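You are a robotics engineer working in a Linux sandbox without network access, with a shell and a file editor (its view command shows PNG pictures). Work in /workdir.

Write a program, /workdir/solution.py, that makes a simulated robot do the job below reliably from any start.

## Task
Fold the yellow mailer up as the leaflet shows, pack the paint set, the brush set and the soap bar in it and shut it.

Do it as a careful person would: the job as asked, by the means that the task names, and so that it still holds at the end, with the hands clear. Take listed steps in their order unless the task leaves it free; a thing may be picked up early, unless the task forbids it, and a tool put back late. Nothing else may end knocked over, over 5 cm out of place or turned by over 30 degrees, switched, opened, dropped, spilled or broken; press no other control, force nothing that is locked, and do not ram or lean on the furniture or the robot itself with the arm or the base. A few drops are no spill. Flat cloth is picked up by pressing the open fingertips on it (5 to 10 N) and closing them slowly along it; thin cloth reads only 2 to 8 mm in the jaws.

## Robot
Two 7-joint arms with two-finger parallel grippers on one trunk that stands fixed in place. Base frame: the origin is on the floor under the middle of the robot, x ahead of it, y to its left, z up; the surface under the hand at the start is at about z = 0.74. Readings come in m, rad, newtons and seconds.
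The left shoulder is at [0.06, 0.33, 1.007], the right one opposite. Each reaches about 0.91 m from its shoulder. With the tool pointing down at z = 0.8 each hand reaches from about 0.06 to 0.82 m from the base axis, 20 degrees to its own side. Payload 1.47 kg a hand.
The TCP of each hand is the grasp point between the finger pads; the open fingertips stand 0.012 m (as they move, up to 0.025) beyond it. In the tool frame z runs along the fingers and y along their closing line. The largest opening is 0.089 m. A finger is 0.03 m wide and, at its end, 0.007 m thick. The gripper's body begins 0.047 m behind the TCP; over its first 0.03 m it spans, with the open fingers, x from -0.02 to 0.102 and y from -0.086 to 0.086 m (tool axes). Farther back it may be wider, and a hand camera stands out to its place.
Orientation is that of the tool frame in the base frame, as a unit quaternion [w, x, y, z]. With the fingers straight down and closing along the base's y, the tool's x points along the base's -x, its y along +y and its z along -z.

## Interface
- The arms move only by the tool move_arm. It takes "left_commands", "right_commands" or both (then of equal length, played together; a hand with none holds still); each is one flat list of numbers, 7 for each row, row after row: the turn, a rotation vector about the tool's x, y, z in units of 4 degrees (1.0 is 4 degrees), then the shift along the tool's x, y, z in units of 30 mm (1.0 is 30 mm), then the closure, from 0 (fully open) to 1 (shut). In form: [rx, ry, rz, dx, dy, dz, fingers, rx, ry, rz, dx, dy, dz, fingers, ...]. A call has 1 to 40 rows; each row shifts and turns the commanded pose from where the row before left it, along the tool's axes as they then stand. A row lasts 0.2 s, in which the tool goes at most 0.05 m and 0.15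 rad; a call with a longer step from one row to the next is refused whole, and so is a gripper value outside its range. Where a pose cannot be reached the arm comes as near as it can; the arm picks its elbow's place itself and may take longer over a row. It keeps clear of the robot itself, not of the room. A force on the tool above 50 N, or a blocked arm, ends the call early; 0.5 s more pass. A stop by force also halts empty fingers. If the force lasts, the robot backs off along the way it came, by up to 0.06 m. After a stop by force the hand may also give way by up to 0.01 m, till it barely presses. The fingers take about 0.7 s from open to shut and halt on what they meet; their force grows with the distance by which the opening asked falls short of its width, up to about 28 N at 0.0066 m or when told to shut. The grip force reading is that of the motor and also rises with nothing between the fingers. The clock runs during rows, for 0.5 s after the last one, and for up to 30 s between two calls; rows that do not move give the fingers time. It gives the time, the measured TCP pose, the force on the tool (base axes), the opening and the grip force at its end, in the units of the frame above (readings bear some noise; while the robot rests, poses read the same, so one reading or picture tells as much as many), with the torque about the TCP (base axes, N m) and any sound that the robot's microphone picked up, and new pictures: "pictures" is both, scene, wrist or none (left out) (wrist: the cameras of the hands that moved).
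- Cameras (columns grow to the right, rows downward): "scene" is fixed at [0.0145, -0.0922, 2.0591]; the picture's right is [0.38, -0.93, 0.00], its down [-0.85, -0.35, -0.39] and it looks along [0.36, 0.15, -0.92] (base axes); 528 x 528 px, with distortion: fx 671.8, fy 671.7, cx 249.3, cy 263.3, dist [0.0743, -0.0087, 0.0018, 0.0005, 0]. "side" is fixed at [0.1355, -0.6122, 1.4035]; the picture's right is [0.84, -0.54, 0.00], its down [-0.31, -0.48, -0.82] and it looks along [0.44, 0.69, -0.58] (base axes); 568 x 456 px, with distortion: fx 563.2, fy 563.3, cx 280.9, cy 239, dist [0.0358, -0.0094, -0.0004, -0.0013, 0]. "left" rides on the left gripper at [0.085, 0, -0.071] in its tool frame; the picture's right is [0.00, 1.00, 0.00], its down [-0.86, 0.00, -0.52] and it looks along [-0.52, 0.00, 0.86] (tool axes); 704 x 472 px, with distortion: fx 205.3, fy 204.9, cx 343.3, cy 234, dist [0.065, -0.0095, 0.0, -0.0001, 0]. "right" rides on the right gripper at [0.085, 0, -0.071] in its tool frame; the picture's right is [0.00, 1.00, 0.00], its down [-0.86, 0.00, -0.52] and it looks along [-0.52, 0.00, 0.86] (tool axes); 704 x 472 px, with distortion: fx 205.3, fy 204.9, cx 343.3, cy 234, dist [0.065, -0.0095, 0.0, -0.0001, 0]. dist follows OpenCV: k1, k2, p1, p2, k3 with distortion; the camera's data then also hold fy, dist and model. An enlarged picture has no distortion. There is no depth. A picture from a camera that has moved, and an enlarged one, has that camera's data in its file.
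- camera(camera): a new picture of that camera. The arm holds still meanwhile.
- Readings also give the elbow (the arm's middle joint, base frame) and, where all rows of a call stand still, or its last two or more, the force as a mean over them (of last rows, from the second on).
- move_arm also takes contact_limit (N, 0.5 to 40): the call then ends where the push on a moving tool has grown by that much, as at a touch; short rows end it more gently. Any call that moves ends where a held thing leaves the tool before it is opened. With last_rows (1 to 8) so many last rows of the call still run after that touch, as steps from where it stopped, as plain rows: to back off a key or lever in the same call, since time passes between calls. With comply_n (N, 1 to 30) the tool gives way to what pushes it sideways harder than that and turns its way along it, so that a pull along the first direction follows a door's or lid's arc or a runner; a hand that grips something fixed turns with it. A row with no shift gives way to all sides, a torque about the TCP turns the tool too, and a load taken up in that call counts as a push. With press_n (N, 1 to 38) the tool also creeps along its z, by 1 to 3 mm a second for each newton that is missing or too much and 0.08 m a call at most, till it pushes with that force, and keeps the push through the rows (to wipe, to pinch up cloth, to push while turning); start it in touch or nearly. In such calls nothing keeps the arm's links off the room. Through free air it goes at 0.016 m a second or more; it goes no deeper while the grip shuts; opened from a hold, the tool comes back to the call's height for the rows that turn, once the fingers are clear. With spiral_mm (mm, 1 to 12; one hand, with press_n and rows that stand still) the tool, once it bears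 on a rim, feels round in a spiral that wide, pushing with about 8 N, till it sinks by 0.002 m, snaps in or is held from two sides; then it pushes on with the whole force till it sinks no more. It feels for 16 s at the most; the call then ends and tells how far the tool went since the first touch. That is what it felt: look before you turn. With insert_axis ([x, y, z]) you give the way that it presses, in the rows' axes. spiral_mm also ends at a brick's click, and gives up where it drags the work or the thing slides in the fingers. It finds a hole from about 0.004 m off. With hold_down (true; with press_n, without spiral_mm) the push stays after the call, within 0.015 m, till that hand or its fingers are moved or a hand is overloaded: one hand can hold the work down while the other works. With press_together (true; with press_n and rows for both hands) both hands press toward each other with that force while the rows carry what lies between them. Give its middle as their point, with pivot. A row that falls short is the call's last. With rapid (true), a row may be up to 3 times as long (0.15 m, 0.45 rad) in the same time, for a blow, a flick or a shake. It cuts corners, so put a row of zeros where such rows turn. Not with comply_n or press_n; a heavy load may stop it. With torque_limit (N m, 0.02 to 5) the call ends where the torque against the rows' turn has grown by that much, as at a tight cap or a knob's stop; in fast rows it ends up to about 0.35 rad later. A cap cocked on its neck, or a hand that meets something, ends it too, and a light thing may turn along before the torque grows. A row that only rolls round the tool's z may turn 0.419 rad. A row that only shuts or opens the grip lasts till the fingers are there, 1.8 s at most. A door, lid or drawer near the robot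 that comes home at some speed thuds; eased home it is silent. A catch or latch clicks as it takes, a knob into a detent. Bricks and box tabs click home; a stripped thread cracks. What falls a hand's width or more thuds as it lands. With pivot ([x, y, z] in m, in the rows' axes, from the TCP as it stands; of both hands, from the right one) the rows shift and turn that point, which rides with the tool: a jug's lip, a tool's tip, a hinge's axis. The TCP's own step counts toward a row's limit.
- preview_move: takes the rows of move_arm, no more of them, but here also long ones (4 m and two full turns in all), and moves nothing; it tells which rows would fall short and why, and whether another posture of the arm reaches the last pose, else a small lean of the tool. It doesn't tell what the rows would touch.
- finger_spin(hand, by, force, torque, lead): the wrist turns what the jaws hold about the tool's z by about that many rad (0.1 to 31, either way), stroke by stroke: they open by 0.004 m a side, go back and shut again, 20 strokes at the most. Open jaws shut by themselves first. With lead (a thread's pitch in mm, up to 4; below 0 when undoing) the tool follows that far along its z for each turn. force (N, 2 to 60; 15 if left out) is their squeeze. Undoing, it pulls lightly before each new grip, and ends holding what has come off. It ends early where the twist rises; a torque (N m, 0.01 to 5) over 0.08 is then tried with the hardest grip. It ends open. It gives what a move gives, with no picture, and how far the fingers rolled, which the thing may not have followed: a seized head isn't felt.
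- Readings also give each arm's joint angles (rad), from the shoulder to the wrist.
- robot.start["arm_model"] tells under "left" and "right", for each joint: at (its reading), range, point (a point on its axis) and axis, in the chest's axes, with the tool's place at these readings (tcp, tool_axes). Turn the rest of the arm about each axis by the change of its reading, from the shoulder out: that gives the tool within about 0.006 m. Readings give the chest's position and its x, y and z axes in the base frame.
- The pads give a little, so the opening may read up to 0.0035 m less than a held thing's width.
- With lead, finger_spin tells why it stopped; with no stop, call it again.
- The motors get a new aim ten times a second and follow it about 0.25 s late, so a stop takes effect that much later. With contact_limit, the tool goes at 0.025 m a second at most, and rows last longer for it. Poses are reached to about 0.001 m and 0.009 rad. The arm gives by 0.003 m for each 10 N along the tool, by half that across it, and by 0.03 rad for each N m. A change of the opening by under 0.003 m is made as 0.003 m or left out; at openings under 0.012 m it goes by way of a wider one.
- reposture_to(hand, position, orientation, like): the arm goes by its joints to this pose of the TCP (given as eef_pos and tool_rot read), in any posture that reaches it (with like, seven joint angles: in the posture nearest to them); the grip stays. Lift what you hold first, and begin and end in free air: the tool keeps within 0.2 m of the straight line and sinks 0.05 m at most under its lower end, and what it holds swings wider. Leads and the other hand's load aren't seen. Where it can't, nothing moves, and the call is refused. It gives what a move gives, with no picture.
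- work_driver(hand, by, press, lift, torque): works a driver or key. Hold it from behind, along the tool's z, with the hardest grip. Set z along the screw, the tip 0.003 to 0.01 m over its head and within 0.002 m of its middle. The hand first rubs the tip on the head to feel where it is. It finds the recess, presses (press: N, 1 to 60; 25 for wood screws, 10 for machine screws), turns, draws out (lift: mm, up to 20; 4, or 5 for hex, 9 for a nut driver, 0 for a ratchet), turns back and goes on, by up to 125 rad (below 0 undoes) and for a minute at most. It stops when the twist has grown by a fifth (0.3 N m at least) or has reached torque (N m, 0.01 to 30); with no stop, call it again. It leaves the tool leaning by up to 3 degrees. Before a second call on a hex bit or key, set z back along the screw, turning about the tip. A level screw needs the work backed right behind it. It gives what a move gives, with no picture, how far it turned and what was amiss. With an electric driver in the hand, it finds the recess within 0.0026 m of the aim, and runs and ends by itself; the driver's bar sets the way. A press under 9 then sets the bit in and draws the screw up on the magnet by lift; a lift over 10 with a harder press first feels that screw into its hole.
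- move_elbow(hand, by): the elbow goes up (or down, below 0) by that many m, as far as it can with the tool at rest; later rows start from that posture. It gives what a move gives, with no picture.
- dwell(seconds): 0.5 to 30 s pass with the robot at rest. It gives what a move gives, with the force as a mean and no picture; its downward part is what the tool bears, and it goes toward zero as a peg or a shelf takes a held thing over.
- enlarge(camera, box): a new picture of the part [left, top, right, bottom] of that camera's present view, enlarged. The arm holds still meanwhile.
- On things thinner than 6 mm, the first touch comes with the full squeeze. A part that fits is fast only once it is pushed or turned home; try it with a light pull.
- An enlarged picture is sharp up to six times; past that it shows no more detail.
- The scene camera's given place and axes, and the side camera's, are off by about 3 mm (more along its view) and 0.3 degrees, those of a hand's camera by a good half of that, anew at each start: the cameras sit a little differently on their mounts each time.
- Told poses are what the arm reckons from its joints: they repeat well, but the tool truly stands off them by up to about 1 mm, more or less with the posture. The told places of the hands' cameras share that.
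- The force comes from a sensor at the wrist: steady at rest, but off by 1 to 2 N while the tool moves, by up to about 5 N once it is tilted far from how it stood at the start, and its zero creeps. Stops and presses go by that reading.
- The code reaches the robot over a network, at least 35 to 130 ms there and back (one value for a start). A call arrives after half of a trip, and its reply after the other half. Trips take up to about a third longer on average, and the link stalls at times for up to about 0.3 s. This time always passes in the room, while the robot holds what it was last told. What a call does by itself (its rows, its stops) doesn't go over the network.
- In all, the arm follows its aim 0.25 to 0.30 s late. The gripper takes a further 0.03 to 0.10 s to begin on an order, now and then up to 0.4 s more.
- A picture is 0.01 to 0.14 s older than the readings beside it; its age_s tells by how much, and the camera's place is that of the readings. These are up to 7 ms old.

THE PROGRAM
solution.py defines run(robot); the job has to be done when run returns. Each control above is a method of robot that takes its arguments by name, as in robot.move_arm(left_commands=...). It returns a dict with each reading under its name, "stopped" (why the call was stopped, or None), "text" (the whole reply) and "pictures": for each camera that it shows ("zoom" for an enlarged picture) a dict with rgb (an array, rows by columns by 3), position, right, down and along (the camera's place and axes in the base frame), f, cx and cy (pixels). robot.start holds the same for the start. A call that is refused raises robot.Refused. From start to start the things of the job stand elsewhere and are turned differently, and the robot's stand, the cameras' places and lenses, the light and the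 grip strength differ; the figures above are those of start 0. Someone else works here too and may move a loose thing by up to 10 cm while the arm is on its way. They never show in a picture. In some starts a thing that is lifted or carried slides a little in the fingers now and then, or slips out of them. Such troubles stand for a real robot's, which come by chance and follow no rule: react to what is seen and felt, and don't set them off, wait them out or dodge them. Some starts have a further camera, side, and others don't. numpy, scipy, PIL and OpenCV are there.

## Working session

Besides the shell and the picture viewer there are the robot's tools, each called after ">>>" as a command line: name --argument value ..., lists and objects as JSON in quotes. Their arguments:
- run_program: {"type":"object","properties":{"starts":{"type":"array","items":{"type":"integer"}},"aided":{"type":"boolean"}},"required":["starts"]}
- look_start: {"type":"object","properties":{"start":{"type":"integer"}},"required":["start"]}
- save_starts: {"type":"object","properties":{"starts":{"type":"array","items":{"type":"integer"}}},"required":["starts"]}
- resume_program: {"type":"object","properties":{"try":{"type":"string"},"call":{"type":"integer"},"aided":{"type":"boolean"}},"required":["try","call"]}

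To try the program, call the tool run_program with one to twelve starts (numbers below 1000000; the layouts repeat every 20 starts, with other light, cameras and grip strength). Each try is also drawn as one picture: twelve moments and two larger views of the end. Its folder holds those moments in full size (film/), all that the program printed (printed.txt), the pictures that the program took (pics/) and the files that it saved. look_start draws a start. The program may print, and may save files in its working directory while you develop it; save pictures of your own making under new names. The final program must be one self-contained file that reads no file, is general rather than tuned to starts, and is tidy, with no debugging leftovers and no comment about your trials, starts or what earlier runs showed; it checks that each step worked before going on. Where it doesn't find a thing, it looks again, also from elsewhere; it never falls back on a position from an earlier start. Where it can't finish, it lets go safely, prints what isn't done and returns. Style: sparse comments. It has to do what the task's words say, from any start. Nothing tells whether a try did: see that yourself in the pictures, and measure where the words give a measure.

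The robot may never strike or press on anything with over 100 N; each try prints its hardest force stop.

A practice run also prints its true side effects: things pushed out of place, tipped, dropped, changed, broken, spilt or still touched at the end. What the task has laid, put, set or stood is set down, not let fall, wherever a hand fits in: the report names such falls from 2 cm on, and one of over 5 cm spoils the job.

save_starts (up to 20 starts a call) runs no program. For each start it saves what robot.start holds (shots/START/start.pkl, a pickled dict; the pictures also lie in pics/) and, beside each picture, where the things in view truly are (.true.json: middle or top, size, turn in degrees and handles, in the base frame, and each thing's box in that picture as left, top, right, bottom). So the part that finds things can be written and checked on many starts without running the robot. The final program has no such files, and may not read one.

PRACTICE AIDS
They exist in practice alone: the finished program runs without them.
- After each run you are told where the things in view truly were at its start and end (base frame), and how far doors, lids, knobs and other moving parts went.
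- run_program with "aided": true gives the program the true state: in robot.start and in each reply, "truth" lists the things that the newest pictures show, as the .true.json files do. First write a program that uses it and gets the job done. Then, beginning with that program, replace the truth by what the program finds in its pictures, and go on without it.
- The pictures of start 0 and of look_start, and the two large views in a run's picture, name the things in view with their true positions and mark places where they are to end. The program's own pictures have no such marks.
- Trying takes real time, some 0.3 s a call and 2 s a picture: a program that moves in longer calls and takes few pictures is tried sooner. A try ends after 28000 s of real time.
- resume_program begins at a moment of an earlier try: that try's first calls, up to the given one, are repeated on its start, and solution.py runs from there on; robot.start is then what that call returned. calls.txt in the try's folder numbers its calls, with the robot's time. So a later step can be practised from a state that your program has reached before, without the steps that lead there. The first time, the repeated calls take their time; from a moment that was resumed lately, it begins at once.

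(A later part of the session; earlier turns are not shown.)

```bash
cd /workdir && sed -n 300,570p src/job.py; cat src/main.py src/dev.py; cat /tmp/lock.py
```

```text
            self.move(hand, [Pose([-20, 190 * side, 90], R), Pose([u - 10, v, 90], R), (place @ grip).moved(Z * (68 - z))], speed=120)
        self.set_down(hand, name, self.box @ place @ grip)
        del self.items[name]
        if name == "soap bar":
            # Pushed aside, it leaves room for the fingers that bring the paint set.
            self.move(hand, [Pose([u, 22, 36], R, 0), Pose([u, 22, 10], R), Pose([u, -13, 10], R), Pose([u, -5, 10], R)], speed=40)
        self.move(hand, Pose([-30, 0, 150], R))
        self.park(hand)
        self.look()
        self.check_items()
        need(name not in self.items, f"the {name} lies outside the mailer")

    def grip_seen(self, hand, name, grip):
        """The grip, corrected by how far the item has slid along the jaws."""
        held = self.pose(hand) @ grip.inverse()
        seen = self.sight.item([view for view in self.views if view.name == hand], name, held.p[:2], (120, 120), held.p[2])
        slid = (held.inverse() @ seen.p)[0] if seen else 0
        self.note(f"slid {seen and held.inverse() @ seen.p} true {TR.get(name) and held.inverse() @ (vec(*TR[name]['centre']) * 1e3 - Z * 740)}")
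        return grip.moved(-X * slid * (abs(slid) > 6))


class Folder(Packer):
    def at_brink(self, slack=0):
        off = self.box.p - self.brink.p
        return abs(off[0]) < 4 + slack and abs(off[1]) < 15 + slack and abs(self.box.heading) < 3 + slack / 2

    def drag(self):
        """Slides and turns the blank toward the table's edge under the fingertips of both hands."""
        before, askew = self.box, wrap(self.box.heading, 90)
        twist = np.clip(-before.heading, -55 - askew, 55 - askew)
        goal = between(before, self.brink, -twist / before.heading if twist else 1)
        first = spots = drag_spots(round(before.heading / 90))
        touch = lambda places, z: {hand: [drag_touch(place @ spots[hand]).moved(Z * z) for place in places] for hand in SIDE}
        for hand, poses in touch([before], 40).items():
            self.travel(hand, poses[0])
        self.look()
        if apart(before, self.box) > 15 or self.in_the_way(True):
            return
        self.go(**touch([self.box], 6), speed=80)
        self.go(**touch([self.box], -4.5), speed=25, rest=1)
        for _ in range(5):
            way = apart(self.box, goal)
            self.go(**touch([between(self.box, goal, t) for t in steps(0, 1 + 2 / (way + 5), 40 / (way + 1))], -4.5), speed=80, rest=1)
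            self.note("dragged", *SIDE)
            self.box = goal
            self.look()
            spots = {hand: self.box.inverse() @ self.aimed[hand].p for hand in SIDE}
            near = self.at_brink() if apart(goal, self.brink) < 1 else apart(self.box, goal) < 30
            if near or max(np.linalg.norm((spots[hand] - first[hand])[:2]) for hand in SIDE) > 35:
                break
        self.go(**{hand: self.aimed[hand].moved(Z * 60) for hand in SIDE}, speed=120)

    def bring_to_edge(self):
        """Brings the blank's front wall over the table's edge; the left hand ends up holding the blank down."""
        for _ in range(10):
            self.clear(True)
            if not self.at_brink():
                self.drag()
                for hand in SIDE:
                    self.park(hand)
                if not self.at_brink():
                    continue
            self.hover("left", blank_hold().moved(Z * 40))
            self.move("left", blank_hold().moved(Z * 6), speed=80)
            self.move("left", blank_hold().moved(-Z * 3.5), speed=25, rest=1)
            self.press("left", 18, 2)
            self.look()
            if self.at_brink(4):
                return
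            self.leave("left", 40)
        raise Trouble("the mailer can't be brought to the table's edge")

    def scoop_front(self):
        self.bring_to_edge()
        self.approach("right", scoop(0, -9), 40, 200, 80)
        self.move("right", scoop(0, 2), speed=25)
        self.move("right", [scoop(a, 2 if a <= 30 else 1) for a in steps(0, 65, 5)], speed=40)
        self.note("scooped", *SIDE)
        self.move("right", [front_grip(65, -42, gap=8), front_grip(65, -42)], speed=30, rest=2)
        self.leave("left", 40)
        self.pinch("right", front_grip(65, -42), "front wall")
        self.park("left")

    def raise_front(self):
        angle = max(65, self.folds["front"])
        if angle > 65:
            self.take_front("right", angle, self.box, 0)
        else:
            self.scoop_front()
        self.box = (self.midway if self.midway.p[0] < 450 else self.brink).moved(Z * 1.5)
        self.move("right", front_grip(angle, -42), speed=80)
        self.move("right", [front_grip(a, -42) for a in steps(angle, 136, 7)], speed=80)
        self.dwell(25)
        self.move("right", [front_grip(a, -42) for a in steps(136, 80, 7)], speed=80)
        self.expect({"front": 80}, 3)
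        self.look()

    def raise_back(self):
        if "right" not in self.holding:
            if self.folds["back"] > 68:
                return
            self.take_front("right", 80, self.midway, 0)
        grip = self.box.inverse() @ self.aimed["right"]
        carry = lambda a: self.box @ hung(a) @ about(FRONT, Y, -0.3 * a) @ grip
        self.go(right=[carry(a) for a in steps(0, 36, 4)], speed=120)
        self.approach("left", hung(36) @ back_grip(0, 50), 90, speed=80)
        self.pinch("left", hung(36) @ back_grip(0), "back wall")
        down = steps(36, 0, 3)
        self.go(right=[carry(a) for a in down], left=[self.box @ hung(a) @ back_grip(78 * (1 - a / 36)) for a in down], speed=100)
        self.leave("right", 60, 30)
        self.travel("right", self.box @ Pose([-60, -300, 200], aim(-Z, -Y)), 200)
        self.park("right")
        self.move("left", [pitched((a - 78) * 0.2) @ back_grip(a) for a in steps(78, 136, 6)], speed=100)
        self.dwell(25)
        self.move("left", [pitched(max(0, a - 90) * 0.25) @ back_grip(a) for a in steps(136, 88, 6)], speed=100)
        self.leave("left", 100, 40)
        self.park("left")
        self.expect({"front": 80, "back": 78})
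        self.look()
        need(self.folds["back"] > 68, "the back wall doesn't stay up")

    def take_front(self, hand, angle, place, lean=12):
        """Takes the mailer by its front wall and slides it to a place."""
        side = SIDE[hand]
        grip = front_grip(angle, 42 * side, lean=lean, gap=40, side=side)
        self.hover(hand, grip.back(60))
        self.move(hand, grip, speed=120)
        self.pinch(hand, grip, "front wall")
        self.box = place
        self.move(hand, grip.opened(0), speed=80)

    def fold_ears(self, hand):
        side, holder = SIDE[hand], OTHER[hand]
        self.clear()
        self.take_front(holder, 84, self.bench)
        for end, most in ((1, 157), (-1, 150)):
            self.approach(hand, ear_push(side, end, -20).moved(X * end * 7), 60, HIGH if end > 0 else 100, 100)
            self.move(hand, [ear_push(side, end, a) for a in steps(-20, most, 12)], speed=70, rest=10)
            eased = ear_push(side, end, most - 30)
            self.move(hand, [eased, eased.back(70)], speed=100)
        self.park(hand)
        self.leave(holder, 60, 30)
        self.park(holder)
        self.expect({hand + " front ear": 83, hand + " back ear": 83, "front": 80, "back": 73}, 10)
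        self.look()
        need(min(self.folds[f"{hand} {end} ear"] for end in ("front", "back")) > 68, f"the {hand} ears don't stay in")

    def crease_side(self, far):
        """Rolls the mailer onto a side flap, so that the flap stays off the table afterwards."""
        hand, side = OTHER[far], SIDE[far]
        self.take_front(hand, np.clip(self.folds["front"], 84, 88), self.bench)
        grip = self.box.inverse() @ self.aimed[hand]
        rolls = [about(vec(0, 93 * side, 0), -side * X, a).moved(-side * Y * a * 1.7) @ grip for a in np.linspace(0, 60, 9)]
        self.move(hand, rolls[1:], speed=120, rest=5)
        self.move(hand, rolls[-2:1:-1], speed=120)
        self.move(hand, grip, speed=25, options={"contact_limit": 12})
        self.leave(hand, 60, 30)
        self.expect({far + " outer": 27})

    def lock_tabs(self, hand):
        """Swings the inner wall's tabs over their slots; rocking the eased jaws works them in."""
        side = SIDE[hand]
        self.move(hand, [side_roll(side, 155), side_pinch(side, 33, -5)], speed=40)
        self.note("low", hand)
        self.move(hand, [side_pinch(side, *s) for s in ((29, -4), (25, -2), (21, -1), (17, 0), (13, 0), (8, 0), (0, 0))], rest=3)
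        self.note("pinched", hand)
        rocking = [side_jaws(side, (-7, height), lean, 14) for height, lean in ((8, -6), (8, -6), (5, -11), (5, -11), (5, -11), (3, -3))]
        for _ in range(4 if self.gap(hand) < 14 else 0):
            caught = self.clicks
            self.move(hand, rocking, spin=4, rest=1)
            self.note("swept", hand)
            if caught:
                break

    def roll_side(self, hand):
        side, holder = SIDE[hand], OTHER[hand]
        rolled = self.folds[hand + " top"] + self.folds[hand + " inner"] > 70
        self.clear()
        if self.folds[hand + " outer"] < 15:
            self.crease_side(hand)
        self.hover(holder, floor_hold(-side).back(80), 100)
        self.move(holder, floor_hold(-side).back(10), speed=80)
        self.move(holder, floor_hold(-side), speed=25)
        self.press(holder, 18)
        first = side_raise(side, 10).moved(side * Y * 30)
        if rolled:
            first = side_roll(side, 60).opened(OPEN).moved(side * Y * 60 * cos(self.folds[hand + " outer"]))
        self.go(**{hand: self.aimed[hand].opened(first.gap)})
        self.reposture(hand, self.box @ first.moved(Z * 150 + side * Y * 30), [-1.6, 1.3, 1.2, 2.45, -0.7, 0.7, -2.9])
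        self.move(hand, first.moved(Z * 25))
        self.move(hand, [first] + [side_raise(side, a) for a in np.arange(10, 91, 10) if not rolled], speed=70)
        self.move(hand, [side_roll(side, a) for a in steps(50 if rolled else 0, 85, 10)], speed=40)
        if self.folds[holder + " inner"] < 45:
            self.travel(holder, self.box @ ear_press(-side, 0).moved(Z * 5), 90)
            self.move(holder, [ear_press(-side, t) for t in np.linspace(0, 1, 6)], speed=15)
            self.press(holder, 14)
        self.move(hand, [side_roll(side, a) for a in steps(85, 145, 10)], speed=40)
        self.clicks = 0
        for _ in range(2):
            self.lock_tabs(hand)
            if self.clicks:
                break
        self.move(hand, side_pinch(side, 32, 0, 12).moved(side * Y * 8), speed=30)
        self.leave(hand, 70)
        self.leave(holder, 70)
        if not self.clicks:
            self.check_side(hand)
        self.move(hand, [Pose([-4, 89 * side, z], DOWN, 0) for z in (82, 80, 78, 76, 66)], speed=30)
        self.press(hand, 27)
        self.note("seated", hand)
        need(self.clicks or self.pose(hand).p[2] < 66.4, f"the {hand} wall's tabs aren't in their slots")
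        self.leave(hand, 50)
        self.park(holder)
        self.park(hand)
        self.check_side(hand)

    def check_side(self, hand):
        self.expect({name: angle for name, angle in self.folds.items() if "ear" in name}, 5)
        self.look([side_locked(hand), side_sprung(hand)])
        need(self.folds[hand + " outer"] > 80, f"the {hand} wall has sprung open")

    def fold_wings(self):
        lid = self.folds["lid"]
        grips = {hand: wing_grip(side, self.folds[hand + " wing"], lid, 50) for hand, side in SIDE.items()}
        self.travel("right", self.box @ grips["right"].back(70))
        self.hover("left", grips["left"].back(70))
        self.move("right", grips["right"].back(70))
        self.go(**{hand: self.box @ grip for hand, grip in grips.items()}, speed=70)
        self.go(**{hand: self.aimed[hand].opened(0) for hand in SIDE}, rest=4)
        need(all(1.5 < self.gap(hand) < 5 for hand in SIDE), "the lid's wings aren't in the hands")
        states = lambda wing: [(wing + (94 - wing) * t, lid) for t in steps(0, 1, 0.085)] + [(94, a) for a in steps(lid, 57, 5)]
        self.go(**{hand: [self.box @ wing_grip(side, *s) for s in states(self.folds[hand + " wing"])] for hand, side in SIDE.items()}, speed=80)
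        self.dwell(20)
        self.go(**{hand: self.aimed[hand].opened(16) for hand in SIDE}, rest=1)
        self.go(**{hand: self.aimed[hand].back(50) for hand in SIDE}, speed=80)
        for hand in SIDE:
            self.park(hand)
        self.expect({"lid": 32, "left wing": 86, "right wing": 86})
        self.look()
        need(min(self.folds[hand + " wing"] for hand in SIDE) > 75, "the lid's wings aren't in the mailer")

    def shut_lid(self):
        self.hover("right", rim_hold(-1).back(30))
        self.move("right", rim_hold(-1), speed=25)
        self.press("right", 16)
        lid = self.folds["lid"]
        self.approach("left", tuck_grip(lid, 0, 70), 70, speed=100)
        self.pinch("left", tuck_grip(lid, 0), "tuck flap")
        self.move("left", [tuck_grip(lid + (45 - lid) * a / 87, a) for a in steps(0, 87, 8)], speed=80)
        self.dwell(12)
        self.move("left", [tuck_grip(lid + (45 - lid) * (a - 52) / 35, a) for a in steps(87, 52, 8)], speed=80)
        self.leave("left", 60, 30)
        self.travel("left", self.box @ tuck_reach(15))
        self.move("left", [tuck_reach(a) for a in steps(15, 55, 8)], speed=60)
        self.move("left", [tuck_jaws(55, a) for a in steps(55, 113, 8)], speed=40)
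        self.note("tuck", "left")
        self.move("left", [tuck_jaws(a, 113) for a in steps(55, 68, 3)], speed=30)
        self.move("left", [lid_push(a) for a in np.linspace(68, 93, 6)], speed=30, rest=1)
        self.note("shut", "left")
        self.dwell(20)
        for hand in SIDE:
            self.leave(hand, 40)
            self.park(hand)
        self.expect({"lid": 90, "tuck": 89, "left wing": 89, "right wing": 89}, 8)
        self.look([{}, {"lid": 60, "tuck": 60}, {"lid": 80, "tuck": 60}])
        need(self.folds["lid"] > 86, "the lid doesn't stay shut")


def plan():
    """The steps: what each one does, its method and arguments, and the folds that a mishap in it may leave."""
    yield "find the mailer and the things to pack", "survey", (), []
    yield "raise the front wall", "raise_front", (), [{"front": a} for a in (0, 45, 80)]
    yield "raise the back wall", "raise_back", (), [{"back": a} for a in (0, 40, 78)]
    for hand in ("left", "right"):
        ears = [{hand + " back ear": back, hand + " front ear": front} for back, front in ((0, 0), (45, 0), (83, 0), (83, 45), (83, 83))]
        yield f"fold the {hand} ears in", "fold_ears", (hand,), ears
    for hand in ("right", "left"):
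        walls = [side_wall(hand, *angles) for angles in ((0, 0, 0), (27, 0, 0), (50, 20, 20))]
        yield f"roll the {hand} wall over and lock it", "roll_side", (hand,), walls + [side_sprung(hand), side_locked(hand)]
    for name in ITEMS:
        yield f"pack the {name}", "pack", (name,), []
    wings = [{"lid": lid, "left wing": wing, "right wing": wing} for lid, wing in ((0, 0), (0, 45), (30, 50), (32, 86))]
    yield "fold the lid's wings in", "fold_wings", (), wings
    yield "tuck the lid in", "shut_lid", (), [{"lid": lid, "tuck": tuck} for lid, tuck in ((32, 0), (32, 55), (60, 60), (90, 89))]


def run(robot):
    folder = Folder(robot)
    todo = list(plan())
    while todo and folder.attempt(*todo[0][1:]):
        todo.pop(0)
    print("Not done: " + "; ".join(step[0] for step in todo) if todo else "The mailer is packed and shut.")


import pickle, time, builtins
_LOG = open('log.txt', 'w', buffering=1)
def print(*a, **k):
    builtins.print(*a, **k, file=_LOG)
    if str(a[0]).startswith(('TROUBLE', '== done', 'Not done')): builtins.print(*a, **k)
np.set_printoptions(precision=1, suppress=True, linewidth=200)
JOINTS = [False]; HI = np.array([3.054, 2.06, 3.054, 3.16, 3.054, 3.1, 3.054]); LO = -np.array([3.054, 2.02, 3.054, 0.05, 3.054, 1.66, 3.054])
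VERB = [False]; NC = [0]; TR = {}; NOW = {}; BASE = [0]
def _log(s, hands, stopped):
    for h in hands:
        m = s.pose(h); a = s.aimed[h]; e = m.tcp() - a.tcp(); ea = np.degrees(Rotation.from_matrix(a.R.T @ m.R).magnitude())
        for l in s.last['text'].split('\n'):
            if l.startswith(h + ' hand') and 'stopped' not in l: print(f' #{NC[0]}', l[:190], np.array(s.last[h + '_joint angles']))
        q = np.array(s.last[h + '_joint angles']); near = (np.minimum(q - LO, HI - q) < 0.2).any()
        if near or JOINTS[0]: print(f' #{NC[0]} {h[0]} q', np.array2string(q, precision=2))
        if VERB[0] or stopped and 'as much as' not in stopped or np.linalg.norm(e) > 12 and s.force(h)[2] < 25 or ea > 4:
            print(f" #{NC[0]} t{s.last['clock']:.0f} {h[0]} {m.p} e{e} a{ea:.1f} F{s.force(h)} g{s.gap(h):.1f} {(stopped or '')[:110]}")
Arms.log = _log
_call = Arms.call
def _c(s, name, **kw):
    r = _call(s, name, **kw); NC[0] += 1; _take(r)
    if name == 'reposture_to' and (JOINTS[0] or kw['like'] == REST): print(f' #{NC[0]} reposture', kw['hand'], np.array(r[kw['hand'] + '_joint angles']))
    for l in r.get('text', '').split('\n'):
        if re.search('sound|click|thud|crack|heard', l): print(f' #{NC[0]} SOUND', l[:150])
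    return r
def _take(r):
    for t in r.get('truth') or []:
        n = t['name'].replace('yellow mailer ', ''); TR[n] = t
        if 'now' in t: NOW[n] = t['now']
Arms.call = _c
def _name(n): return n.replace(' wall', '').replace('lid wing', 'wing').replace(' flap', '')
def _sh(n): return ''.join(w[0] for w in n.split()) if ' ' in n else n
def _truth():
    if 'yellow mailer' not in TR: return None
    m = TR['yellow mailer']; return flat(m['centre'][0] * 1e3, m['centre'][1] * 1e3, m['yaw'] + 90)
def _angles(folds=None):
    return ' '.join(f"{_sh(_name(n))}:{a:.0f}" + (f"/{folds.get(_name(n), 0):.0f}" if folds and abs(folds.get(_name(n), 0) - a) > 3 else '') for n, a in sorted(NOW.items()) if (abs(a) > 2 and abs(a - 90) > 2.5) or folds and abs(folds.get(_name(n), 0) - a) > 3)
_look = Worker.look
def _l(s, *a, **k):
    NOW.clear(); TR.pop('yellow mailer', None); before = (s.box, dict(s.folds), dict(s.loose), s.sight.drift.copy(), s.sight.trust.copy())
    try: return _look(s, *a, **k)
    finally:
        t = _truth(); b = s.box or flat(0, 0, 0)
        pickle.dump(dict(pictures={v.name: v.picture for v in s.views}, box=before[0] and (before[0].p, before[0].heading), folds=before[1], loose=before[2], drift=before[3], trust=before[4], cloth=s.sight.cloth,
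                         truth=t and (t.p, t.heading), now={_name(n): a for n, a in NOW.items()}), open(f'look_{NC[0]:03d}.pkl', 'wb'))
        print(f'  look #{NC[0]} {s.sight.share:.2f} {vec(*b.p[:2], b.heading)}', *([] if t is None else ['err', vec(*(b.p - t.p)[:2], wrap(b.heading - t.heading)), 'tilt %d' % TR['yellow mailer']['tilt'] if TR['yellow mailer']['tilt'] else '', _angles(s.folds)]))
Worker.look = _l
PEEK = [False]
def _tab(hand):
    N = {_name(n): a for n, a in NOW.items()}
    if not all(f'{hand} {p}' in N for p in ('outer', 'top', 'inner')): return ''
    a = np.cumsum([N[f'{hand} {p}'] for p in ('outer', 'top', 'inner')]); L = vec(63, 7, 63.8)
    return f'TAB v{93 + L @ cos(a):.1f} z{1.3 + L @ sin(a):.1f}'
def _note(s, tag, *hands):
    more = []
    if PEEK[0]:
        NOW.clear(); s.call('camera', camera='scene')
        for h in hands[:1]: s.call('camera', camera=h)
        t = _truth(); more = [t and vec(*t.p[:2], t.heading), ' '.join(f"{_sh(_name(n))}:{a:.1f}" for n, a in sorted(NOW.items()) if abs(a) > 2), _tab(hands[0]) if hands else '']; keep(s)
    print('  ', tag, f'#{NC[0]}', *[f"{h[0]} {(s.box.inverse() @ s.pose(h)).p} g{s.gap(h):.1f} F{s.force(h)}" for h in hands], *more)
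Arms.note = _note
def _pack(v):
    if isinstance(v, Pose): return ('Pose', v.p, v.R, v.gap)
    return {k: _pack(x) for k, x in v.items()} if isinstance(v, dict) else v
def _unpack(v):
    if isinstance(v, tuple) and len(v) == 4 and isinstance(v[0], str): return Pose(*v[1:])
    return {k: _unpack(x) for k, x in v.items()} if isinstance(v, dict) else v
def keep(A):
    d = {k: _pack(v) for k, v in vars(A).items() if k not in ('robot', 'last', 'sight', 'views')}
    pickle.dump((d, A.sight.drift, A.sight.trust, A.sight.cloth), open(f'state_{NC[0]:03d}.pkl', 'wb'))
def restore(A, run, call, fix=lambda A: setattr(A, "bare", A.bare > 0)):
    import glob
    d, A.sight.drift, A.sight.trust, A.sight.cloth = pickle.load(open(glob.glob(f'/workdir/runs/{run}*/state_{call:03d}.pkl')[0], 'rb'))
    vars(A).update({k: _unpack(v) for k, v in d.items()}); NC[0] = call; fix(A)
def stages(A, first=0, last=99):
    for i, s in list(enumerate(plan()))[first:last + 1]:
        keep(A); print(f'== {i} {s[1:3]} #{NC[0]} t{A.last["clock"]:.0f}', time.strftime('%M:%S'))
        if not A.attempt(*s[1:]): return print('Not done', s[0], NC[0])
    keep(A); print('== done', NC[0], 'mishaps', MISHAPS)
MISHAPS = []
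_let = Worker.let_go
def _lg(s):
    import sys
    e = sys.exc_info()[1]; MISHAPS.append(f'#{NC[0]} {str(e)[:50]}'); print('  MISHAP', f'#{NC[0]}', *[f'{h[0]} {s.pose(h).p} g{s.gap(h):.1f} F{s.force(h)} {np.array(s.last[h + "_joint angles"])}' for h in SIDE])
    NOW.clear(); s.shoot(); print('   truly', _angles(), *[f"{n} {vec(*TR[n]['centre']) * 1e3 - Z * 740}" for n in ITEMS if n in TR]); keep(s)
    _let(s)
Worker.let_go = _lg
def preview(A, hand, poses):
    t = [A.aimed[hand]] + poses
    r = A.robot.preview_move(**{hand + '_commands': [x for a, b in zip(t, t[1:]) for x in A.row(a, b)]})
    return r['text'] if isinstance(r, dict) else str(r)
def run(robot):
    A = Folder(robot)
    try: trial(A)
    except (Trouble, robot.Refused) as e:
        print('TROUBLE', f'#{NC[0]}', e, *[np.array(A.last[h + '_joint angles']) for h in SIDE]); NOW.clear(); A.shoot(); print(_angles())
PINCH=((29, -4), (25, -2), (21, -1), (17, 0), (13, 0), (8, 0), (0, 0))
def lock(A,h,n=2):
    side=SIDE[h]; o=OTHER[h]
    A.move(h, [side_roll(side, 155), side_pinch(side, 33, -5)], speed=40)
    A.move(h, [side_pinch(side, *s) for s in PINCH], rest=3); A.note('pinched',h,o)
    A.move(h, side_jaws(side, (-7, 8), -6, 14), spin=4, rest=1); A.note('eased',h,o)
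    rocking = [side_jaws(side, (-7, height), lean, 14) for height, lean in ((8, -6), (5, -11), (5, -11), (5, -11), (3, -3))]
    for _ in range(n): A.move(h, rocking, spin=4, rest=1); A.note('swept',h,o)
```

```bash
cd /workdir && cat src/sight.py
```

```text
ITEMS = {"soap bar": (56, 40, 18), "paint set": (92, 52, 18), "brush set": (128, 30, 16)}
CAMERAS = ("scene", "left", "right")


def blank():
    """Each panel's parent and outline on the flat blank; the first edge is its crease."""
    mirrored = lambda points, i, k: [(i * u, k * v) for u, v in points]
    whole = lambda half: mirrored(half[:1], 1, -1) + half + mirrored(half[:0:-1], 1, -1)
    panels = {
        "floor": (None, whole([(-61.5, 93), (61.5, 93)])),
        "front": ("floor", whole([(-61.5, 90.3), (-124.5, 90.3), (-124.5, 11), (-116.5, 8), (-113.5, 1)])),
        "back": ("floor", whole([(61.5, 90.3), (124.5, 90.3)])),
        "lid": ("back", whole([(124.5, 82.7), (244, 82.7)])),
        "tuck": ("lid", whole([(244, 77.2), (281, 77.2), (295, 71.3), (301, 57.2)])),
    }
    ear = [(65, 90.3), (122, 90.3), (120, 122), (106.5, 147), (65, 147)]
    wing = [(128, 82.7), (238, 82.7), (218.5, 135.5), (178, 135.5), (163, 126), (141, 107), (130.5, 92)]
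    for hand, k in SIDE.items():
        panels[hand + " front ear"] = "front", mirrored(ear, -1, k)
        panels[hand + " back ear"] = "back", mirrored(ear, 1, k)
        panels[hand + " outer"] = "floor", mirrored([(-62.8, 93), (62.8, 93), (62.8, 156), (-62.8, 156)], 1, k)
        panels[hand + " top"] = hand + " outer", mirrored([(-60, 156), (60, 156), (60, 163), (-60, 163)], 1, k)
        panels[hand + " inner"] = hand + " top", mirrored([(-58.5, 163), (58.5, 163), (55.5, 225), (-55.5, 225)], 1, k)
        panels[hand + " wing"] = "lid", mirrored(wing, 1, k)
    return {name: (parent, np.array([(u, v, 0) for u, v in outline])) for name, (parent, outline) in panels.items()}


class Mailer:
    """The hinged card as a model: where its rims are, and which of them stand against the background."""

    def __init__(self):
        self.panels = blank()
        self.chart = np.full((1000, 1000), -1, np.int16)
        rims = []
        for i, (_, outline) in enumerate(self.panels.values()):
            cv2.fillPoly(self.chart, [np.rint(outline[:, 1::-1] * 2 + (500, 300)).astype(np.int32)], i)
            for a, b in zip(outline, np.roll(outline, -1, 0)):
                count = int(np.linalg.norm(b - a) / 5) + 1
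                rims += [(i, *(a + (b - a) * (j + 0.5) / count + Z * z), *unit(b - a)) for j in range(count) for z in (0, CARD)]
        rims = np.array(rims)
        self.owner, self.points, self.tangents = rims[:, 0].astype(int), rims[:, 1:4], rims[:, 4:]

    def frames(self, box, folds):
        frames = {None: box}
        for name, (parent, outline) in self.panels.items():
            along, off = unit(outline[1] - outline[0]), outline.mean(0) - outline[0]
            axis = np.cross(off - along * (off @ along), Z)
            frames[name] = frames[parent] @ about(outline[0] + Z * CARD / 2, axis, folds.get(name, 0))
        return list(frames.values())[1:]

    def rims(self, frames):
        R, p = np.array([f.R for f in frames])[self.owner], np.array([f.p for f in frames])[self.owner]
        return np.einsum("nij,nj->ni", R, self.points) + p, np.einsum("nij,nj->ni", R, self.tangents)

    def faces(self, folds):
        """Points spread over the card, in the mailer's frame."""
        cells = self.chart[::56, 24::56]
        return np.vstack([frame @ np.pad(np.argwhere(cells == i) * 28.0 - (150, 238), ((0, 0), (0, 1)))
                          for i, frame in enumerate(self.frames(flat(0, 0, 0), folds))])

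    def covers(self, frames, eye, points):
        hit = np.zeros(len(points), bool)
        for i, frame in enumerate(frames):
            start, ray = frame.inverse() @ eye, (points - eye) @ frame.R
            for z in (0, CARD):
                far = (z - start[2]) / (ray[:, 2] + 1e-9)
                cell = np.clip((start[:2] + ray[:, :2] * far[:, None]) * 2 + (300.5, 500.5), 0, 999).astype(int)
                hit |= (self.chart[cell[:, 0], cell[:, 1]] == i) & (far > 0)
        return hit

    def skyline(self, frames, eye):
        """The rim points on the silhouette, each with its outward direction."""
        points, tangents = self.rims(frames)
        out = np.cross(tangents, points - eye)
        out /= np.linalg.norm(out, axis=1, keepdims=True) + 1e-9
        ahead, behind = (self.covers(frames, eye, points + out * k) for k in (0.9, -0.9))
        chosen = np.flatnonzero(ahead != behind)
        return chosen, np.where(ahead[chosen, None], -out[chosen], out[chosen])


def filled(mask):
    mask = cv2.morphologyEx(mask, cv2.MORPH_CLOSE, np.ones((3, 3)))
    return cv2.drawContours(mask, cv2.findContours(mask, cv2.RETR_EXTERNAL, cv2.CHAIN_APPROX_NONE)[0], -1, 1, -1)


class View:
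    """A picture, sorted by colour, with its camera's place."""

    def __init__(self, name, picture):
        self.name, self.picture = name, picture
        self.drift = np.zeros(6)
        self.rgb = cv2.GaussianBlur(picture["rgb"].astype(np.float32), (0, 0), 0.7) + 8

    def sort(self, cloth):
        """Colours are judged against that of the table."""
        r, g, b = np.log(self.rgb / cloth).astype(np.float32).transpose(2, 0, 1)
        light = (r + g + b) / 3
        glare = self.rgb.min(2) > 250
        self.table = (np.abs(b - r) < 0.17) & (np.abs(g - (r + b) / 2) < 0.07) & (light > -0.85) & ~glare
        self.card = (g - b > 0.5) & (r > g)
        self.marks = {"soap bar": (r - g > 0.4) & (g - b < 0.2), "paint set": b - r > 0.45, "brush set": (g - r > 0.1) & (g - b > 0.3)}
        self.label = (light > 0.05) & (r - b > 0.15) & ~self.card | glare
        printed = (self.label | np.any(list(self.marks.values()), 0)).astype(np.uint8)
        other = (~self.table & ~self.card).astype(np.uint8)
        sharp, blurred = filled(printed), filled(cv2.dilate(printed, np.ones((3, 3))) & other)
        self.things = (sharp, sharp), (sharp, sharp | other), (blurred, blurred | other)
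        solid = cv2.morphologyEx(((g - b > 0.85) & (r > g)).astype(np.uint8), cv2.MORPH_OPEN, np.ones((3, 3)))
        _, parts, stats, _ = cv2.connectedComponentsWithStats(solid)
        solid = (solid > 0) & (stats[parts, 4] > 150)
        contours = cv2.findContours(self.card.astype(np.uint8), cv2.RETR_LIST, cv2.CHAIN_APPROX_NONE)[0]
        at = np.vstack([np.zeros((0, 1, 2), int), *contours])[::2, 0]
        soft = cv2.GaussianBlur(self.card.astype(np.float32), (0, 0), 1.5)
        out = -np.column_stack([cv2.Sobel(soft, -1, *d)[at[:, 1], at[:, 0]] for d in ((1, 0), (0, 1))])
        out /= np.linalg.norm(out, axis=1, keepdims=True) + 1e-9
        good = self.read(solid, at - 2.5 * out) & self.read(self.table, at + 3.5 * out) & self.read(self.table, at + 6 * out)
        self.edges, self.outward = (at + 0.15 * out)[good], out[good]

    @staticmethod
    def read(image, pixels):
        x, y = np.moveaxis(np.rint(pixels).astype(int), -1, 0)
        inside = (x >= 0) & (y >= 0) & (x < image.shape[1]) & (y < image.shape[0])
        return image[y * inside, x * inside] * inside.reshape(inside.shape + (1,) * (image.ndim - 2))

    def pose(self):
        axes = np.column_stack([self.picture[k] for k in ("right", "down", "along")])
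        told = Pose((self.picture["position"] - TABLE) * 1e3, axes)
        return told @ Pose(self.drift[:3], Rotation.from_rotvec(np.radians(self.drift[3:])).as_matrix())

    def project(self, points):
        x, y, z = np.moveaxis(self.pose().inverse() @ points, -1, 0)
        seen = z > np.hypot(x, y) / 2.1
        x, y = (c / np.where(seen, z, np.inf) for c in (x, y))
        k1, k2, p1, p2, _ = self.picture["dist"]
        rr = x * x + y * y
        bulge = 1 + k1 * rr + k2 * rr * rr
        column = self.picture["f"] * (x * bulge + 2 * p1 * x * y + p2 * (rr + 2 * x * x)) + self.picture["cx"]
        row = self.picture["fy"] * (y * bulge + 2 * p2 * x * y + p1 * (rr + 2 * y * y)) + self.picture["cy"]
        return np.where(seen[..., None], np.stack([column, row], -1), -1e4)

    def above(self, image, points):
        return self.read(image, self.project(points))


def grid(middle, reach, pitch):
    """Points of the table top; rows run along x and columns along y."""
    x, y = (np.arange(m - r, m + r, pitch) for m, r in zip(middle, reach))
    return np.stack([*np.meshgrid(x, y, indexing="ij"), np.zeros((len(x), len(y)))], -1)


class Sight:
    def __init__(self):
        self.mailer = Mailer()
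        self.cloth = {}
        self.drift = np.zeros(18)
        self.trust = np.diag(1 / vec(3, 3, 6, 0.3, 0.3, 0.3, *[1.6, 1.6, 3, 0.17, 0.17, 0.17] * 2) ** 2)

    def view(self, name, picture):
        view = View(name, picture)
        if name not in self.cloth:
            r, g, b = (colours := view.above(view.rgb, grid((600, 0), (200, 450), 6)).reshape(-1, 3)).T
            bluish = (b > 0.97 * r) & (g > 1.02 * r) & (g > 50)
            self.cloth[name] = np.median(colours[bluish], 0) if bluish.sum() > 300 else vec(112, 128, 138)
        view.sort(self.cloth[name])
        self.correct([view], self.drift)
        return view

    @staticmethod
    def correct(views, drift):
        for view in views:
            view.drift = drift.reshape(3, 6)[CAMERAS.index(view.name)]

    def fit(self, views, box, folds, loose, scales):
        """Fits place, loose folds and the cameras' mounts to the card's outline.

        Returns the share of the seen outline that the model explains, the result and the normal matrix."""
        names = list(loose)
        first = vec(*self.drift, *box.p[:2], box.heading, *(folds.get(n, 0) for n in names))
        prior = np.diag(1 / vec(*[np.inf] * 18, 150, 150, 40, *loose.values()) ** 2)
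        prior[:18, :18] = self.trust
        state = first.copy()
        shape = lambda s: (flat(*s[18:21]), {**folds, **dict(zip(names, s[21:]))})
        nudges = np.eye(len(state)) * 0.05
        for scale in scales:
            frames = self.mailer.frames(*shape(state))
            points = self.mailer.rims(frames)[0]
            shifts = [self.mailer.rims(self.mailer.frames(*shape(state + d)))[0] - points for d in nudges[18:]]
            normal, pull, misses = prior.copy(), prior @ (first - state), [np.zeros(0)]
            for view in views:
                self.correct([view], state[:18])
                camera = view.pose()
                chosen, out = self.mailer.skyline(frames, camera.p)
                at = view.project(points[chosen])
                across = view.project(points[chosen] + out) - at
                along = view.project(points[chosen] + np.cross(out, points[chosen] - camera.p) / 400) - at
                facing = along[:, ::-1] * (1, -1) / (np.linalg.norm(along, axis=1, keepdims=True) + 1e-9)
                zoom = (facing * across).sum(1)
                facing, zoom = facing * np.sign(zoom)[:, None], np.abs(zoom)
                seen = np.flatnonzero((zoom > 0.05) & (zoom < 20))
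                if not len(seen) or not len(view.edges):
                    continue
                weight = (6 + 2 * scale) * np.median(zoom[seen])
                j = seen[cKDTree(np.c_[at, facing * weight][seen]).query(np.c_[view.edges, view.outward * weight])[1]]
                miss = ((view.edges - at[j]) * facing[j]).sum(1) / zoom[j]
                apart = np.maximum(np.abs(miss), np.linalg.norm(view.edges - at[j], axis=1) / zoom[j] - 5)
                slopes = np.zeros((len(j), len(state)))
                slopes[:, 18:] = np.column_stack([(s[chosen[j]] * out[j]).sum(1) for s in shifts]) / 0.05
                k = 6 * CAMERAS.index(view.name)
                slopes[:, k:k + 3] = -out[j] @ camera.R
                slopes[:, k + 3:k + 6] = -np.radians(np.cross(points[chosen[j]] - camera.p, out[j]) @ camera.R)
                noise = np.hypot(0.6, 0.4 / zoom[j])
                share = 1 / (1 + (apart / (scale * noise)) ** 2) ** 2 / (scale * noise) ** 2 / np.maximum(zoom[j], 0.5) / 25
                normal += (slopes.T * share) @ slopes
                pull += (slopes.T * share) @ miss
                misses.append(apart / noise)
            state = state + np.linalg.solve(normal, pull)
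        misses = np.concatenate(misses)
        return (misses < 3).sum() / (len(misses) + 10), shape(state), state[:18], normal

    def follow(self, views, box, options, loose):
        """The mailer's place and folds, given where it last stood and the sets of folds it may have; None if nothing fits."""
        loose = {name: loose.get(name, 2) for name in self.mailer.panels if name != "floor"}
        best = (0,)
        for places in (lambda folds: [box] if box else [], lambda folds: self.guesses(views, folds)):
            for folds in options:
                for place in places(folds):
                    share, found, drift, normal = self.fit(views, place, folds, loose, (16, 8, 5, 3, 2, 1.5, 1.5))
                    faces = found[0] @ self.mailer.faces(found[1])
                    score = share - np.mean([view.above(view.table, faces) for view in views])
                    self.correct(views, self.drift)
                    best = max(best, (score, found, drift, normal), key=lambda fit: fit[0])
            self.share = best[0]
            if best[0] > 0.72:
                break
        if best[0] < 0.6:
            return None
        _, found, self.drift, normal = best
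        self.trust = np.linalg.inv(np.linalg.inv(normal)[:18, :18])
        self.correct(views, self.drift)
        return found

    def guesses(self, views, folds):
        """The places at which the mailer would best cover the largest yellow patch."""
        points = grid((550, 0), (420, 600), 6)
        votes = sum(v.above(v.card, points).astype(int) - v.above(v.table, points) for v in views)
        count, _, stats, middles = cv2.connectedComponentsWithStats((votes > 0).astype(np.uint8))
        if count < 2:
            return []
        column, row = middles[1 + stats[1:, 4].argmax()].astype(int)
        places = grid(points[row, column, :2], (150, 150), 15).reshape(-1, 3)
        marks = self.mailer.faces(folds)
        best = []
        for heading in range(-180, 180, 12):
            spread = places[:, None] + flat(0, 0, heading) @ marks
            score = sum(v.above(v.card.astype(np.int8) - v.table, spread).sum(1) for v in views)
            best.append((score.max(), *places[score.argmax(), :2], heading))
        return [flat(*place[1:]) for place in sorted(best)[-4:]]

    @staticmethod
    def item(views, name, around=(600, 0), reach=(450, 750), floor=0):
        """An item's place, from the patch that its bottom and its printed top both cover in a picture."""
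        length, width, height = ITEMS[name]
        points, best = grid(around, reach, 1.5), (9, None)
        # The paint set's label bears a little pink, too.
        least = 0.11 if name == "soap bar" else 0.04
        for view in views:
            low, high = (view.project(points + Z * z) for z in (floor, floor + height))
            label, marked = view.read(view.label, high), view.read(view.marks[name], high) | view.read(view.marks[name], low)
            for top, whole in view.things:
                patch = cv2.morphologyEx(view.read(whole, low) & view.read(top, high), cv2.MORPH_OPEN, np.ones((3, 3)))
                _, parts, stats, _ = cv2.connectedComponentsWithStats(patch)
                share = lambda mask: np.bincount(parts[mask], minlength=len(stats)) / np.maximum(stats[:, 4], 1)
                area = stats[:, 4] * 1.5 ** 2 / (length * width)
                for i in np.flatnonzero((area > 0.55) & (area < 1.5) & (share(marked) > least) & (share(label) > 0.3)):
                    middle, sides, angle = cv2.minAreaRect(points[parts == i][:, :2].astype(np.float32))
                    misfit = np.abs(np.sort(sides) + 1.5 - (width, length)).max()
                    place = flat(*middle, angle + 90 * (sides[0] < sides[1]))
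                    ring = place @ [((length / 2 + 25) * cos(a), (width / 2 + 25) * sin(a), floor) for a in range(0, 360, 15)]
                    if misfit < best[0] and view.above(view.table | view.card, ring).mean() > 0.35:
                        best = misfit, place
        return best[1]

    @staticmethod
    def piled(views, name, other, below):
        """The place of an item that lies on or against another, from the stripe and the label on its top."""
        length, width, height = ITEMS[name]
        places = grid(below.p[:2], (105, 105), 3).reshape(-1, 3)
        places[:, 2] = ITEMS[other][2] * (2 * np.abs(below.inverse() @ places) < ITEMS[other])[:, :2].all(1)
        rows = [[(u * length, v * width, height) for u in np.linspace(-0.44, 0.44, 8)] for v in (0.41, 0.2, -0.3)]
        best = 0.25, None
        for heading in range(0, 360, 5):
            stripe, *label = (places[:, None] + flat(0, 0, heading) @ row for row in rows)
            score = sum((v.above(v.marks[name], stripe).mean(1) * v.above(v.label, np.hstack(label)).mean(1)) ** 2 for v in views)
            if score.max() > best[0]:
                best = score.max(), Pose(places[score.argmax()], turn(Z, heading))
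        return best[1]

    @staticmethod
    def front_edge(views):
        points = grid((400, 0), (300, 450), 2)
        bare = np.any([v.above(v.table, points) for v in views], 0)
        covered = np.any([v.above(v.card, points) for v in views], 0)
        share = bare.sum(1) / np.maximum((bare | ~covered).sum(1), 1)
        rise = np.convolve(share, np.repeat([1, -1], 12), "valid")
        return points[rise.argmax() + 12, 0, 0] if rise.max() > 4 else None
```

```bash
cd /workdir && ls runs | tail -30; dev/log 060 | tail -30; dev/log 062 | tail; cat /tmp/roll.py
```

```text
053_start18
054_start18
055_start18
056_start18
057_start1
057_start10
057_start11
057_start14
057_start15
057_start16
057_start3
057_start4
057_start5
057_start7
058_start5
059_start20
059_start21
059_start22
059_start25
059_start26
059_start28
059_start29
059_start32
059_start33
059_start37
059_start38
059_start39
060_start25
061_start25
062_start25
  look #173 0.92 [520.3  -0.5   0.1] err [0.3 0.5 0.1]  back:71 front:80 lbe:83 lfe:82 rbe:83 rfe:81
 #181 r q [-1.45  1.4   1.31  2.2  -0.69  0.83 -2.9 ]
   raised #184 r [  -6.  -100.   114.1] g0.0 F[-0.3  0.1  1.5] l [-5.2 36.3  5.2] g31.3 F[-4.9  3.4 16. ] [521.  -1.   0.] back:70.6 front:78.6 lbe:83.2 lfe:82.4 rbe:87.4 rfe:88.1 ri:5.3 ro:84.5 rt:6.1 TAB v92.4 z134.5
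   r85 #187 r [ -5.7 -72.2  57.6] g68.8 F[0.1 0.4 4.3] l [-5.  36.3  5.2] g31.3 F[-5.   3.4 16.2] [521.  -1.   0.] back:70.7 front:78.4 lbe:83.2 lfe:82.4 rbe:102.0 rfe:100.0 ri:29.5 ro:92.2 rt:50.0 TAB v21.9 z77.8
   held #195 r [ -5.9 -72.   56.8] g68.3 F[ 0.3 -0.1  2.8] l [ 2.2 93.8 47.4] g28.3 F[-0.5  1.1  9.2] [521.  -1.   0.] lbe:84.4 lfe:83.0 rbe:90.0 rfe:90.0 ri:28.9 ro:90.4 rt:53.3 TAB v23.7 z76.7
   r95 #198 r [ -5.9 -70.7  52.1] g64.9 F[0.1 0.7 3. ] l [ 2.3 93.7 47.3] g28.3 F[-0.4  1.   8.9] [521.  -1.   0.] lbe:84.5 lfe:83.1 rbe:89.6 rfe:89.6 ri:28.8 ro:90.1 rt:63.0 TAB v22.9 z65.4
   r105 #201 r [ -6.  -71.   46.6] g61.2 F[1.  0.7 2.4] l [ 2.  93.6 47.1] g28.1 F[-0.6  0.7  9. ] [521.  -1.   0.] lbe:84.6 lfe:83.1 rbe:89.5 rfe:89.5 ri:27.0 ro:89.2 rt:75.0 TAB v24.6 z53.8
   r115 #204 r [ -6.  -71.9  40.6] g55.9 F[-0.6  0.1  2. ] l [ 2.  93.5 47. ] g28.1 F[-0.5  0.6  8.9] [521.  -1.   0.] front:90.8 lbe:84.7 lfe:83.2 rbe:89.4 rfe:89.5 ri:26.0 ro:87.6 rt:86.5 TAB v28.8 z43.0
   r125 #207 r [ -5.9 -73.   36.6] g51.5 F[-0.1  1.3  2.1] l [ 2.  93.5 46.9] g28.1 F[-0.5  0.5  8.8] [521.  -1.   0.] front:90.8 lbe:84.7 lfe:83.2 rbe:89.4 rfe:89.4 ri:28.7 ro:87.5 rt:92.4 TAB v32.7 z33.7
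   r135 #210 r [ -6.1 -75.5  31. ] g45.5 F[-0.4  1.3  2. ] l [ 1.9 93.5 46.9] g28.1 F[-0.5  0.6  8.7] [521.  -1.   0.] front:90.9 lbe:84.7 lfe:83.2 rbe:89.5 rfe:89.5 ri:32.9 ro:88.4 rt:97.9 TAB v38.4 z23.2
   r145 #213 r [ -6.  -78.2  27.1] g40.0 F[-0.6  0.7  3. ] l [ 1.9 93.5 46.9] g28.1 F[-0.4  0.5  8.6] [521.  -1.   0.] front:90.9 lbe:84.7 lfe:83.2 rbe:89.5 rfe:89.5 ri:42.4 ro:88.7 rt:97.9 TAB v45.6 z15.3
   r155 #216 r [ -5.9 -81.2  23.5] g32.4 F[0.  1.1 2.5] l [ 1.9 93.4 46.9] g28.1 F[-0.6  0.5  8.8] [521.  -1.   0.] front:90.9 lbe:84.7 lfe:83.2 rbe:89.5 rfe:89.5 ri:53.1 ro:88.9 rt:97.9 TAB v55.3 z8.3
   low #219 r [ -6.1 -83.1   7.9] g32.9 F[-0.8 -0.9  2.7] l [ 1.8 93.4 46.8] g28.1 F[-0.3  0.1  8.4] [521.  -1.   0.] front:90.9 lbe:84.7 lfe:83.2 rbe:89.5 rfe:89.5 ri:62.8 ro:89.2 rt:98.0 TAB v65.1 z3.5
 #220 t430 r [514.6 -84.5   8.5] e[ 0.2 -1.1  0.4] a1.0 F[ 1.3 -0.6  0.8] g25.3 stopped in row 2 (right hand): the held thing left the tool; the commanded pose is now the measured one
   p29 #223 r [ -6.6 -81.9   8.4] g29.9 F[-0.8 -1.8  0.1] l [ 2.8 93.  48.9] g27.6 F[0.1 0.6 4.2] [522.  -1.   0.] front:90.5 lbe:85.1 lfe:83.7 rbe:90.0 rfe:90.0 ri:75.1 ro:90.4 rt:87.0 TAB v66.4 z3.8
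   p25 #226 r [ -6.2 -81.8   9.3] g24.8 F[ 0.2 -0.8  0.2] l [ 2.6 92.8 49. ] g27.6 F[0.  0.3 4.7] [522.   0.   0.] front:90.4 lbe:86.1 lfe:84.7 rbe:89.7 rfe:89.7 ri:82.4 ro:90.2 rt:83.0 TAB v70.0 z3.3
   p21 #229 r [ -6.3 -82.9   9.8] g24.8 F[ 0.   1.1 -0.5] l [ 2.6 92.5 49.1] g27.6 F[-0.1  0.   4.7] [522.   1.   0.] front:90.5 lbe:86.4 lfe:85.2 rbe:89.5 rfe:89.5 ri:89.2 ro:89.1 rt:79.5 TAB v73.6 z3.3
   p17 #232 r [ -6.2 -84.5  10.2] g17.7 F[0.2 0.2 0.1] l [ 2.6 92.6 49.1] g27.6 F[ 0.1 -0.1  4.5] [523.   1.   0.] front:90.5 lbe:86.4 lfe:85.1 rbe:89.5 rfe:89.5 ri:97.8 ro:89.3 rt:74.1 TAB v77.3 z3.2
   p13 #235 r [ -6.8 -86.3   9.9] g14.5 F[ 0.1  2.3 -0.1] l [ 2.5 92.3 49.1] g27.6 F[ 0.  -0.4  4.7] [522.   1.   0.] front:90.5 lbe:86.1 lfe:84.9 rbe:89.5 rfe:89.5 ri:104.1 ro:89.6 rt:70.7 TAB v80.6 z3.2
   p0 #238 r [ -6.4 -88.1   9.4] g9.2 F[-0.2 -1.7  2.4] l [ 2.6 92.5 49.2] g27.6 F[ 0.2 -0.3  4.6] [522.   1.   0.] front:90.7 lbe:86.3 lfe:85.1 rbe:89.8 rfe:89.8 ri:110.8 ro:90.2 rt:69.3 TAB v86.6 z3.0
   h8 l-6 #241 r [ -6.2 -91.3  10.1] g14.5 F[ 0.   1.3 -0.4] l [ 2.6 92.5 49.2] g27.6 F[ 0.1 -0.2  4.9] [522.   1.   0.] front:90.7 lbe:85.9 lfe:84.8 rbe:89.6 rfe:89.6 ri:102.0 ro:89.7 rt:78.3 TAB v86.5 z2.0
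 #242 SOUND heard: click, click
   h5 l-11 #244 r [ -6.  -92.4   9.6] g16.3 F[-1.2 -2.8  2.5] l [ 2.6 92.5 49.3] g27.6 F[0.  0.1 4.9] [523.   1.   0.] front:90.8 lbe:85.6 lfe:84.3 rbe:90.0 rfe:90.0 ri:100.4 ro:90.4 rt:79.9 TAB v86.4 z1.7
 #245 t448 r [513.2 -91.4   6. ] e[-1.2  3.7  1.2] a3.8 F[-0.1  0.6 -0.3] g14.0 stopped in row 7 (right hand): the held thing left the tool; the commanded pose is now the measured one
   h3 l-3 #248 r [ -5.5 -93.    5.5] g14.0 F[0.2 0.7 0. ] l [ 3.  92.5 51. ] g27.1 F[-0.1 -0.1  3.6] [524.  -2.   1.] front:90.9 lbe:83.2 lfe:81.3 rbe:89.5 rfe:89.6 ri:98.0 ro:89.6 rt:81.3 TAB v85.3 z1.6
   h8 l-6 #251 r [ -5.3 -93.2   9.8] g14.5 F[-0.1 -1.5 -0.2] l [ 3.  92.5 51.2] g27.1 F[-0.5  0.3  4. ] [524.  -3.   1.] front:91.0 lbe:82.4 lfe:80.5 rbe:89.6 rfe:89.6 ri:97.9 ro:89.7 rt:81.3 TAB v85.2 z1.6
   h5 l-11 #254 r [ -6.  -93.4   9.1] g15.6 F[-0.6 -3.4  2.4] l [ 3.3 92.8 51.4] g27.1 F[0.  0.6 4.3] [524.  -1.   0.] front:91.1 lbe:83.8 lfe:82.3 rbe:90.0 rfe:90.0 ri:97.9 ro:90.4 rt:82.4 TAB v86.4 z1.4
 #255 t457 r [514.5 -92.5   6. ] e[0.1 2.3 1.2] a3.0 F[0.  0.  0.3] g14.5 stopped in row 7 (right hand): the held thing left the tool; the commanded pose is now the measured one
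   h3 l-3 #258 r [ -6.  -93.3   5. ] g14.0 F[-0.1  0.1 -0.3] l [ 3.4 92.5 52.9] g26.9 F[-0.2  0.3  3.3] [524.  -3.   0.] front:91.2 lbe:81.9 lfe:80.1 rbe:89.5 rfe:89.6 ri:95.8 ro:89.6 rt:83.5 TAB v85.3 z1.4
== done
#### runs/062_start25
   dwelt #216 r [ -6.3 -78.4  27.1] g40.5 F[0.  1.6 1.2] l [ 2.1 93.1 47.1] g28.3 F[-0.1  0.   8.4] [521.  -1.   0.] front:90.8 lbe:84.7 lfe:83.8 rbe:89.5 rfe:89.5 ri:43.1 ro:88.6 rt:97.5 TAB v45.9 z15.2
   pinched #220 r [ -5.8 -90.2   9.2] g9.2 F[ 0.4 -0.5  2.6] l [ 1.6 93.2 46.7] g28.1 F[-0.6  0.3  8.4] [521.  -1.   0.] front:91.3 lbe:85.0 lfe:84.0 rbe:89.6 rfe:89.6 ri:110.5 ro:90.0 rt:69.5 TAB v86.4 z3.0
   eased #223 r [ -5.6 -93.    8.9] g14.5 F[ 0.4  1.2 -0.2] l [ 1.7 93.1 46.9] g28.3 F[-0.4  0.2  8.6] [521.  -1.   0.] front:91.2 lbe:84.9 lfe:83.9 rbe:89.6 rfe:89.6 ri:102.8 ro:89.8 rt:77.5 TAB v86.5 z2.0
 #224 SOUND heard: click, click
   swept #226 r [ -5.8 -93.3   3.8] g15.2 F[-0.4  0.6  0.3] l [ 1.9 93.3 46.9] g28.3 F[-0.7 -0.3  8.4] [521.  -1.   0.] front:91.2 lbe:84.7 lfe:83.6 rbe:89.6 rfe:89.6 ri:99.9 ro:89.7 rt:80.1 TAB v86.1 z1.7
   swept #229 r [ -5.9 -92.1   4.4] g14.0 F[-0.6  1.5  0.8] l [ 2.  93.6 46.9] g28.3 F[-0.6 -0.1  8.3] [522.  -1.   0.] front:91.2 lbe:84.4 lfe:83.3 rbe:89.6 rfe:89.6 ri:97.5 ro:89.7 rt:82.3 TAB v85.8 z1.5
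== done
def enter(s, hand):
    side, holder = SIDE[hand], OTHER[hand]
    s.crease_side(hand)
    s.hover(holder, floor_hold(-side).back(80), 100)
    s.move(holder, floor_hold(-side).back(10), speed=80)
    s.move(holder, floor_hold(-side), speed=25)
    s.press(holder, 18)
    first = side_raise(side, 10).moved(side * Y * 30)
    s.go(**{hand: s.aimed[hand].opened(first.gap)})
    s.reposture(hand, s.box @ first.moved(Z * 150 + side * Y * 30), [-1.6, 1.3, 1.2, 2.45, -0.7, 0.7, -2.9])
    s.move(hand, first.moved(Z * 25))
    s.move(hand, [first] + [side_raise(side, a) for a in np.arange(10, 91, 10)], speed=70)
    s.note('raised', hand, holder)
    s.move(hand, [side_roll(side, a) for a in steps(0, 85, 10)], speed=40)
    s.note('r85', hand, holder)
    if s.folds[holder + " inner"] < 45:
        s.travel(holder, s.box @ ear_press(-side, 0).moved(Z * 5), 90)
        s.move(holder, [ear_press(-side, t) for t in np.linspace(0, 1, 6)], speed=15)
        s.press(holder, 14)
    s.note('held', hand, holder)
```

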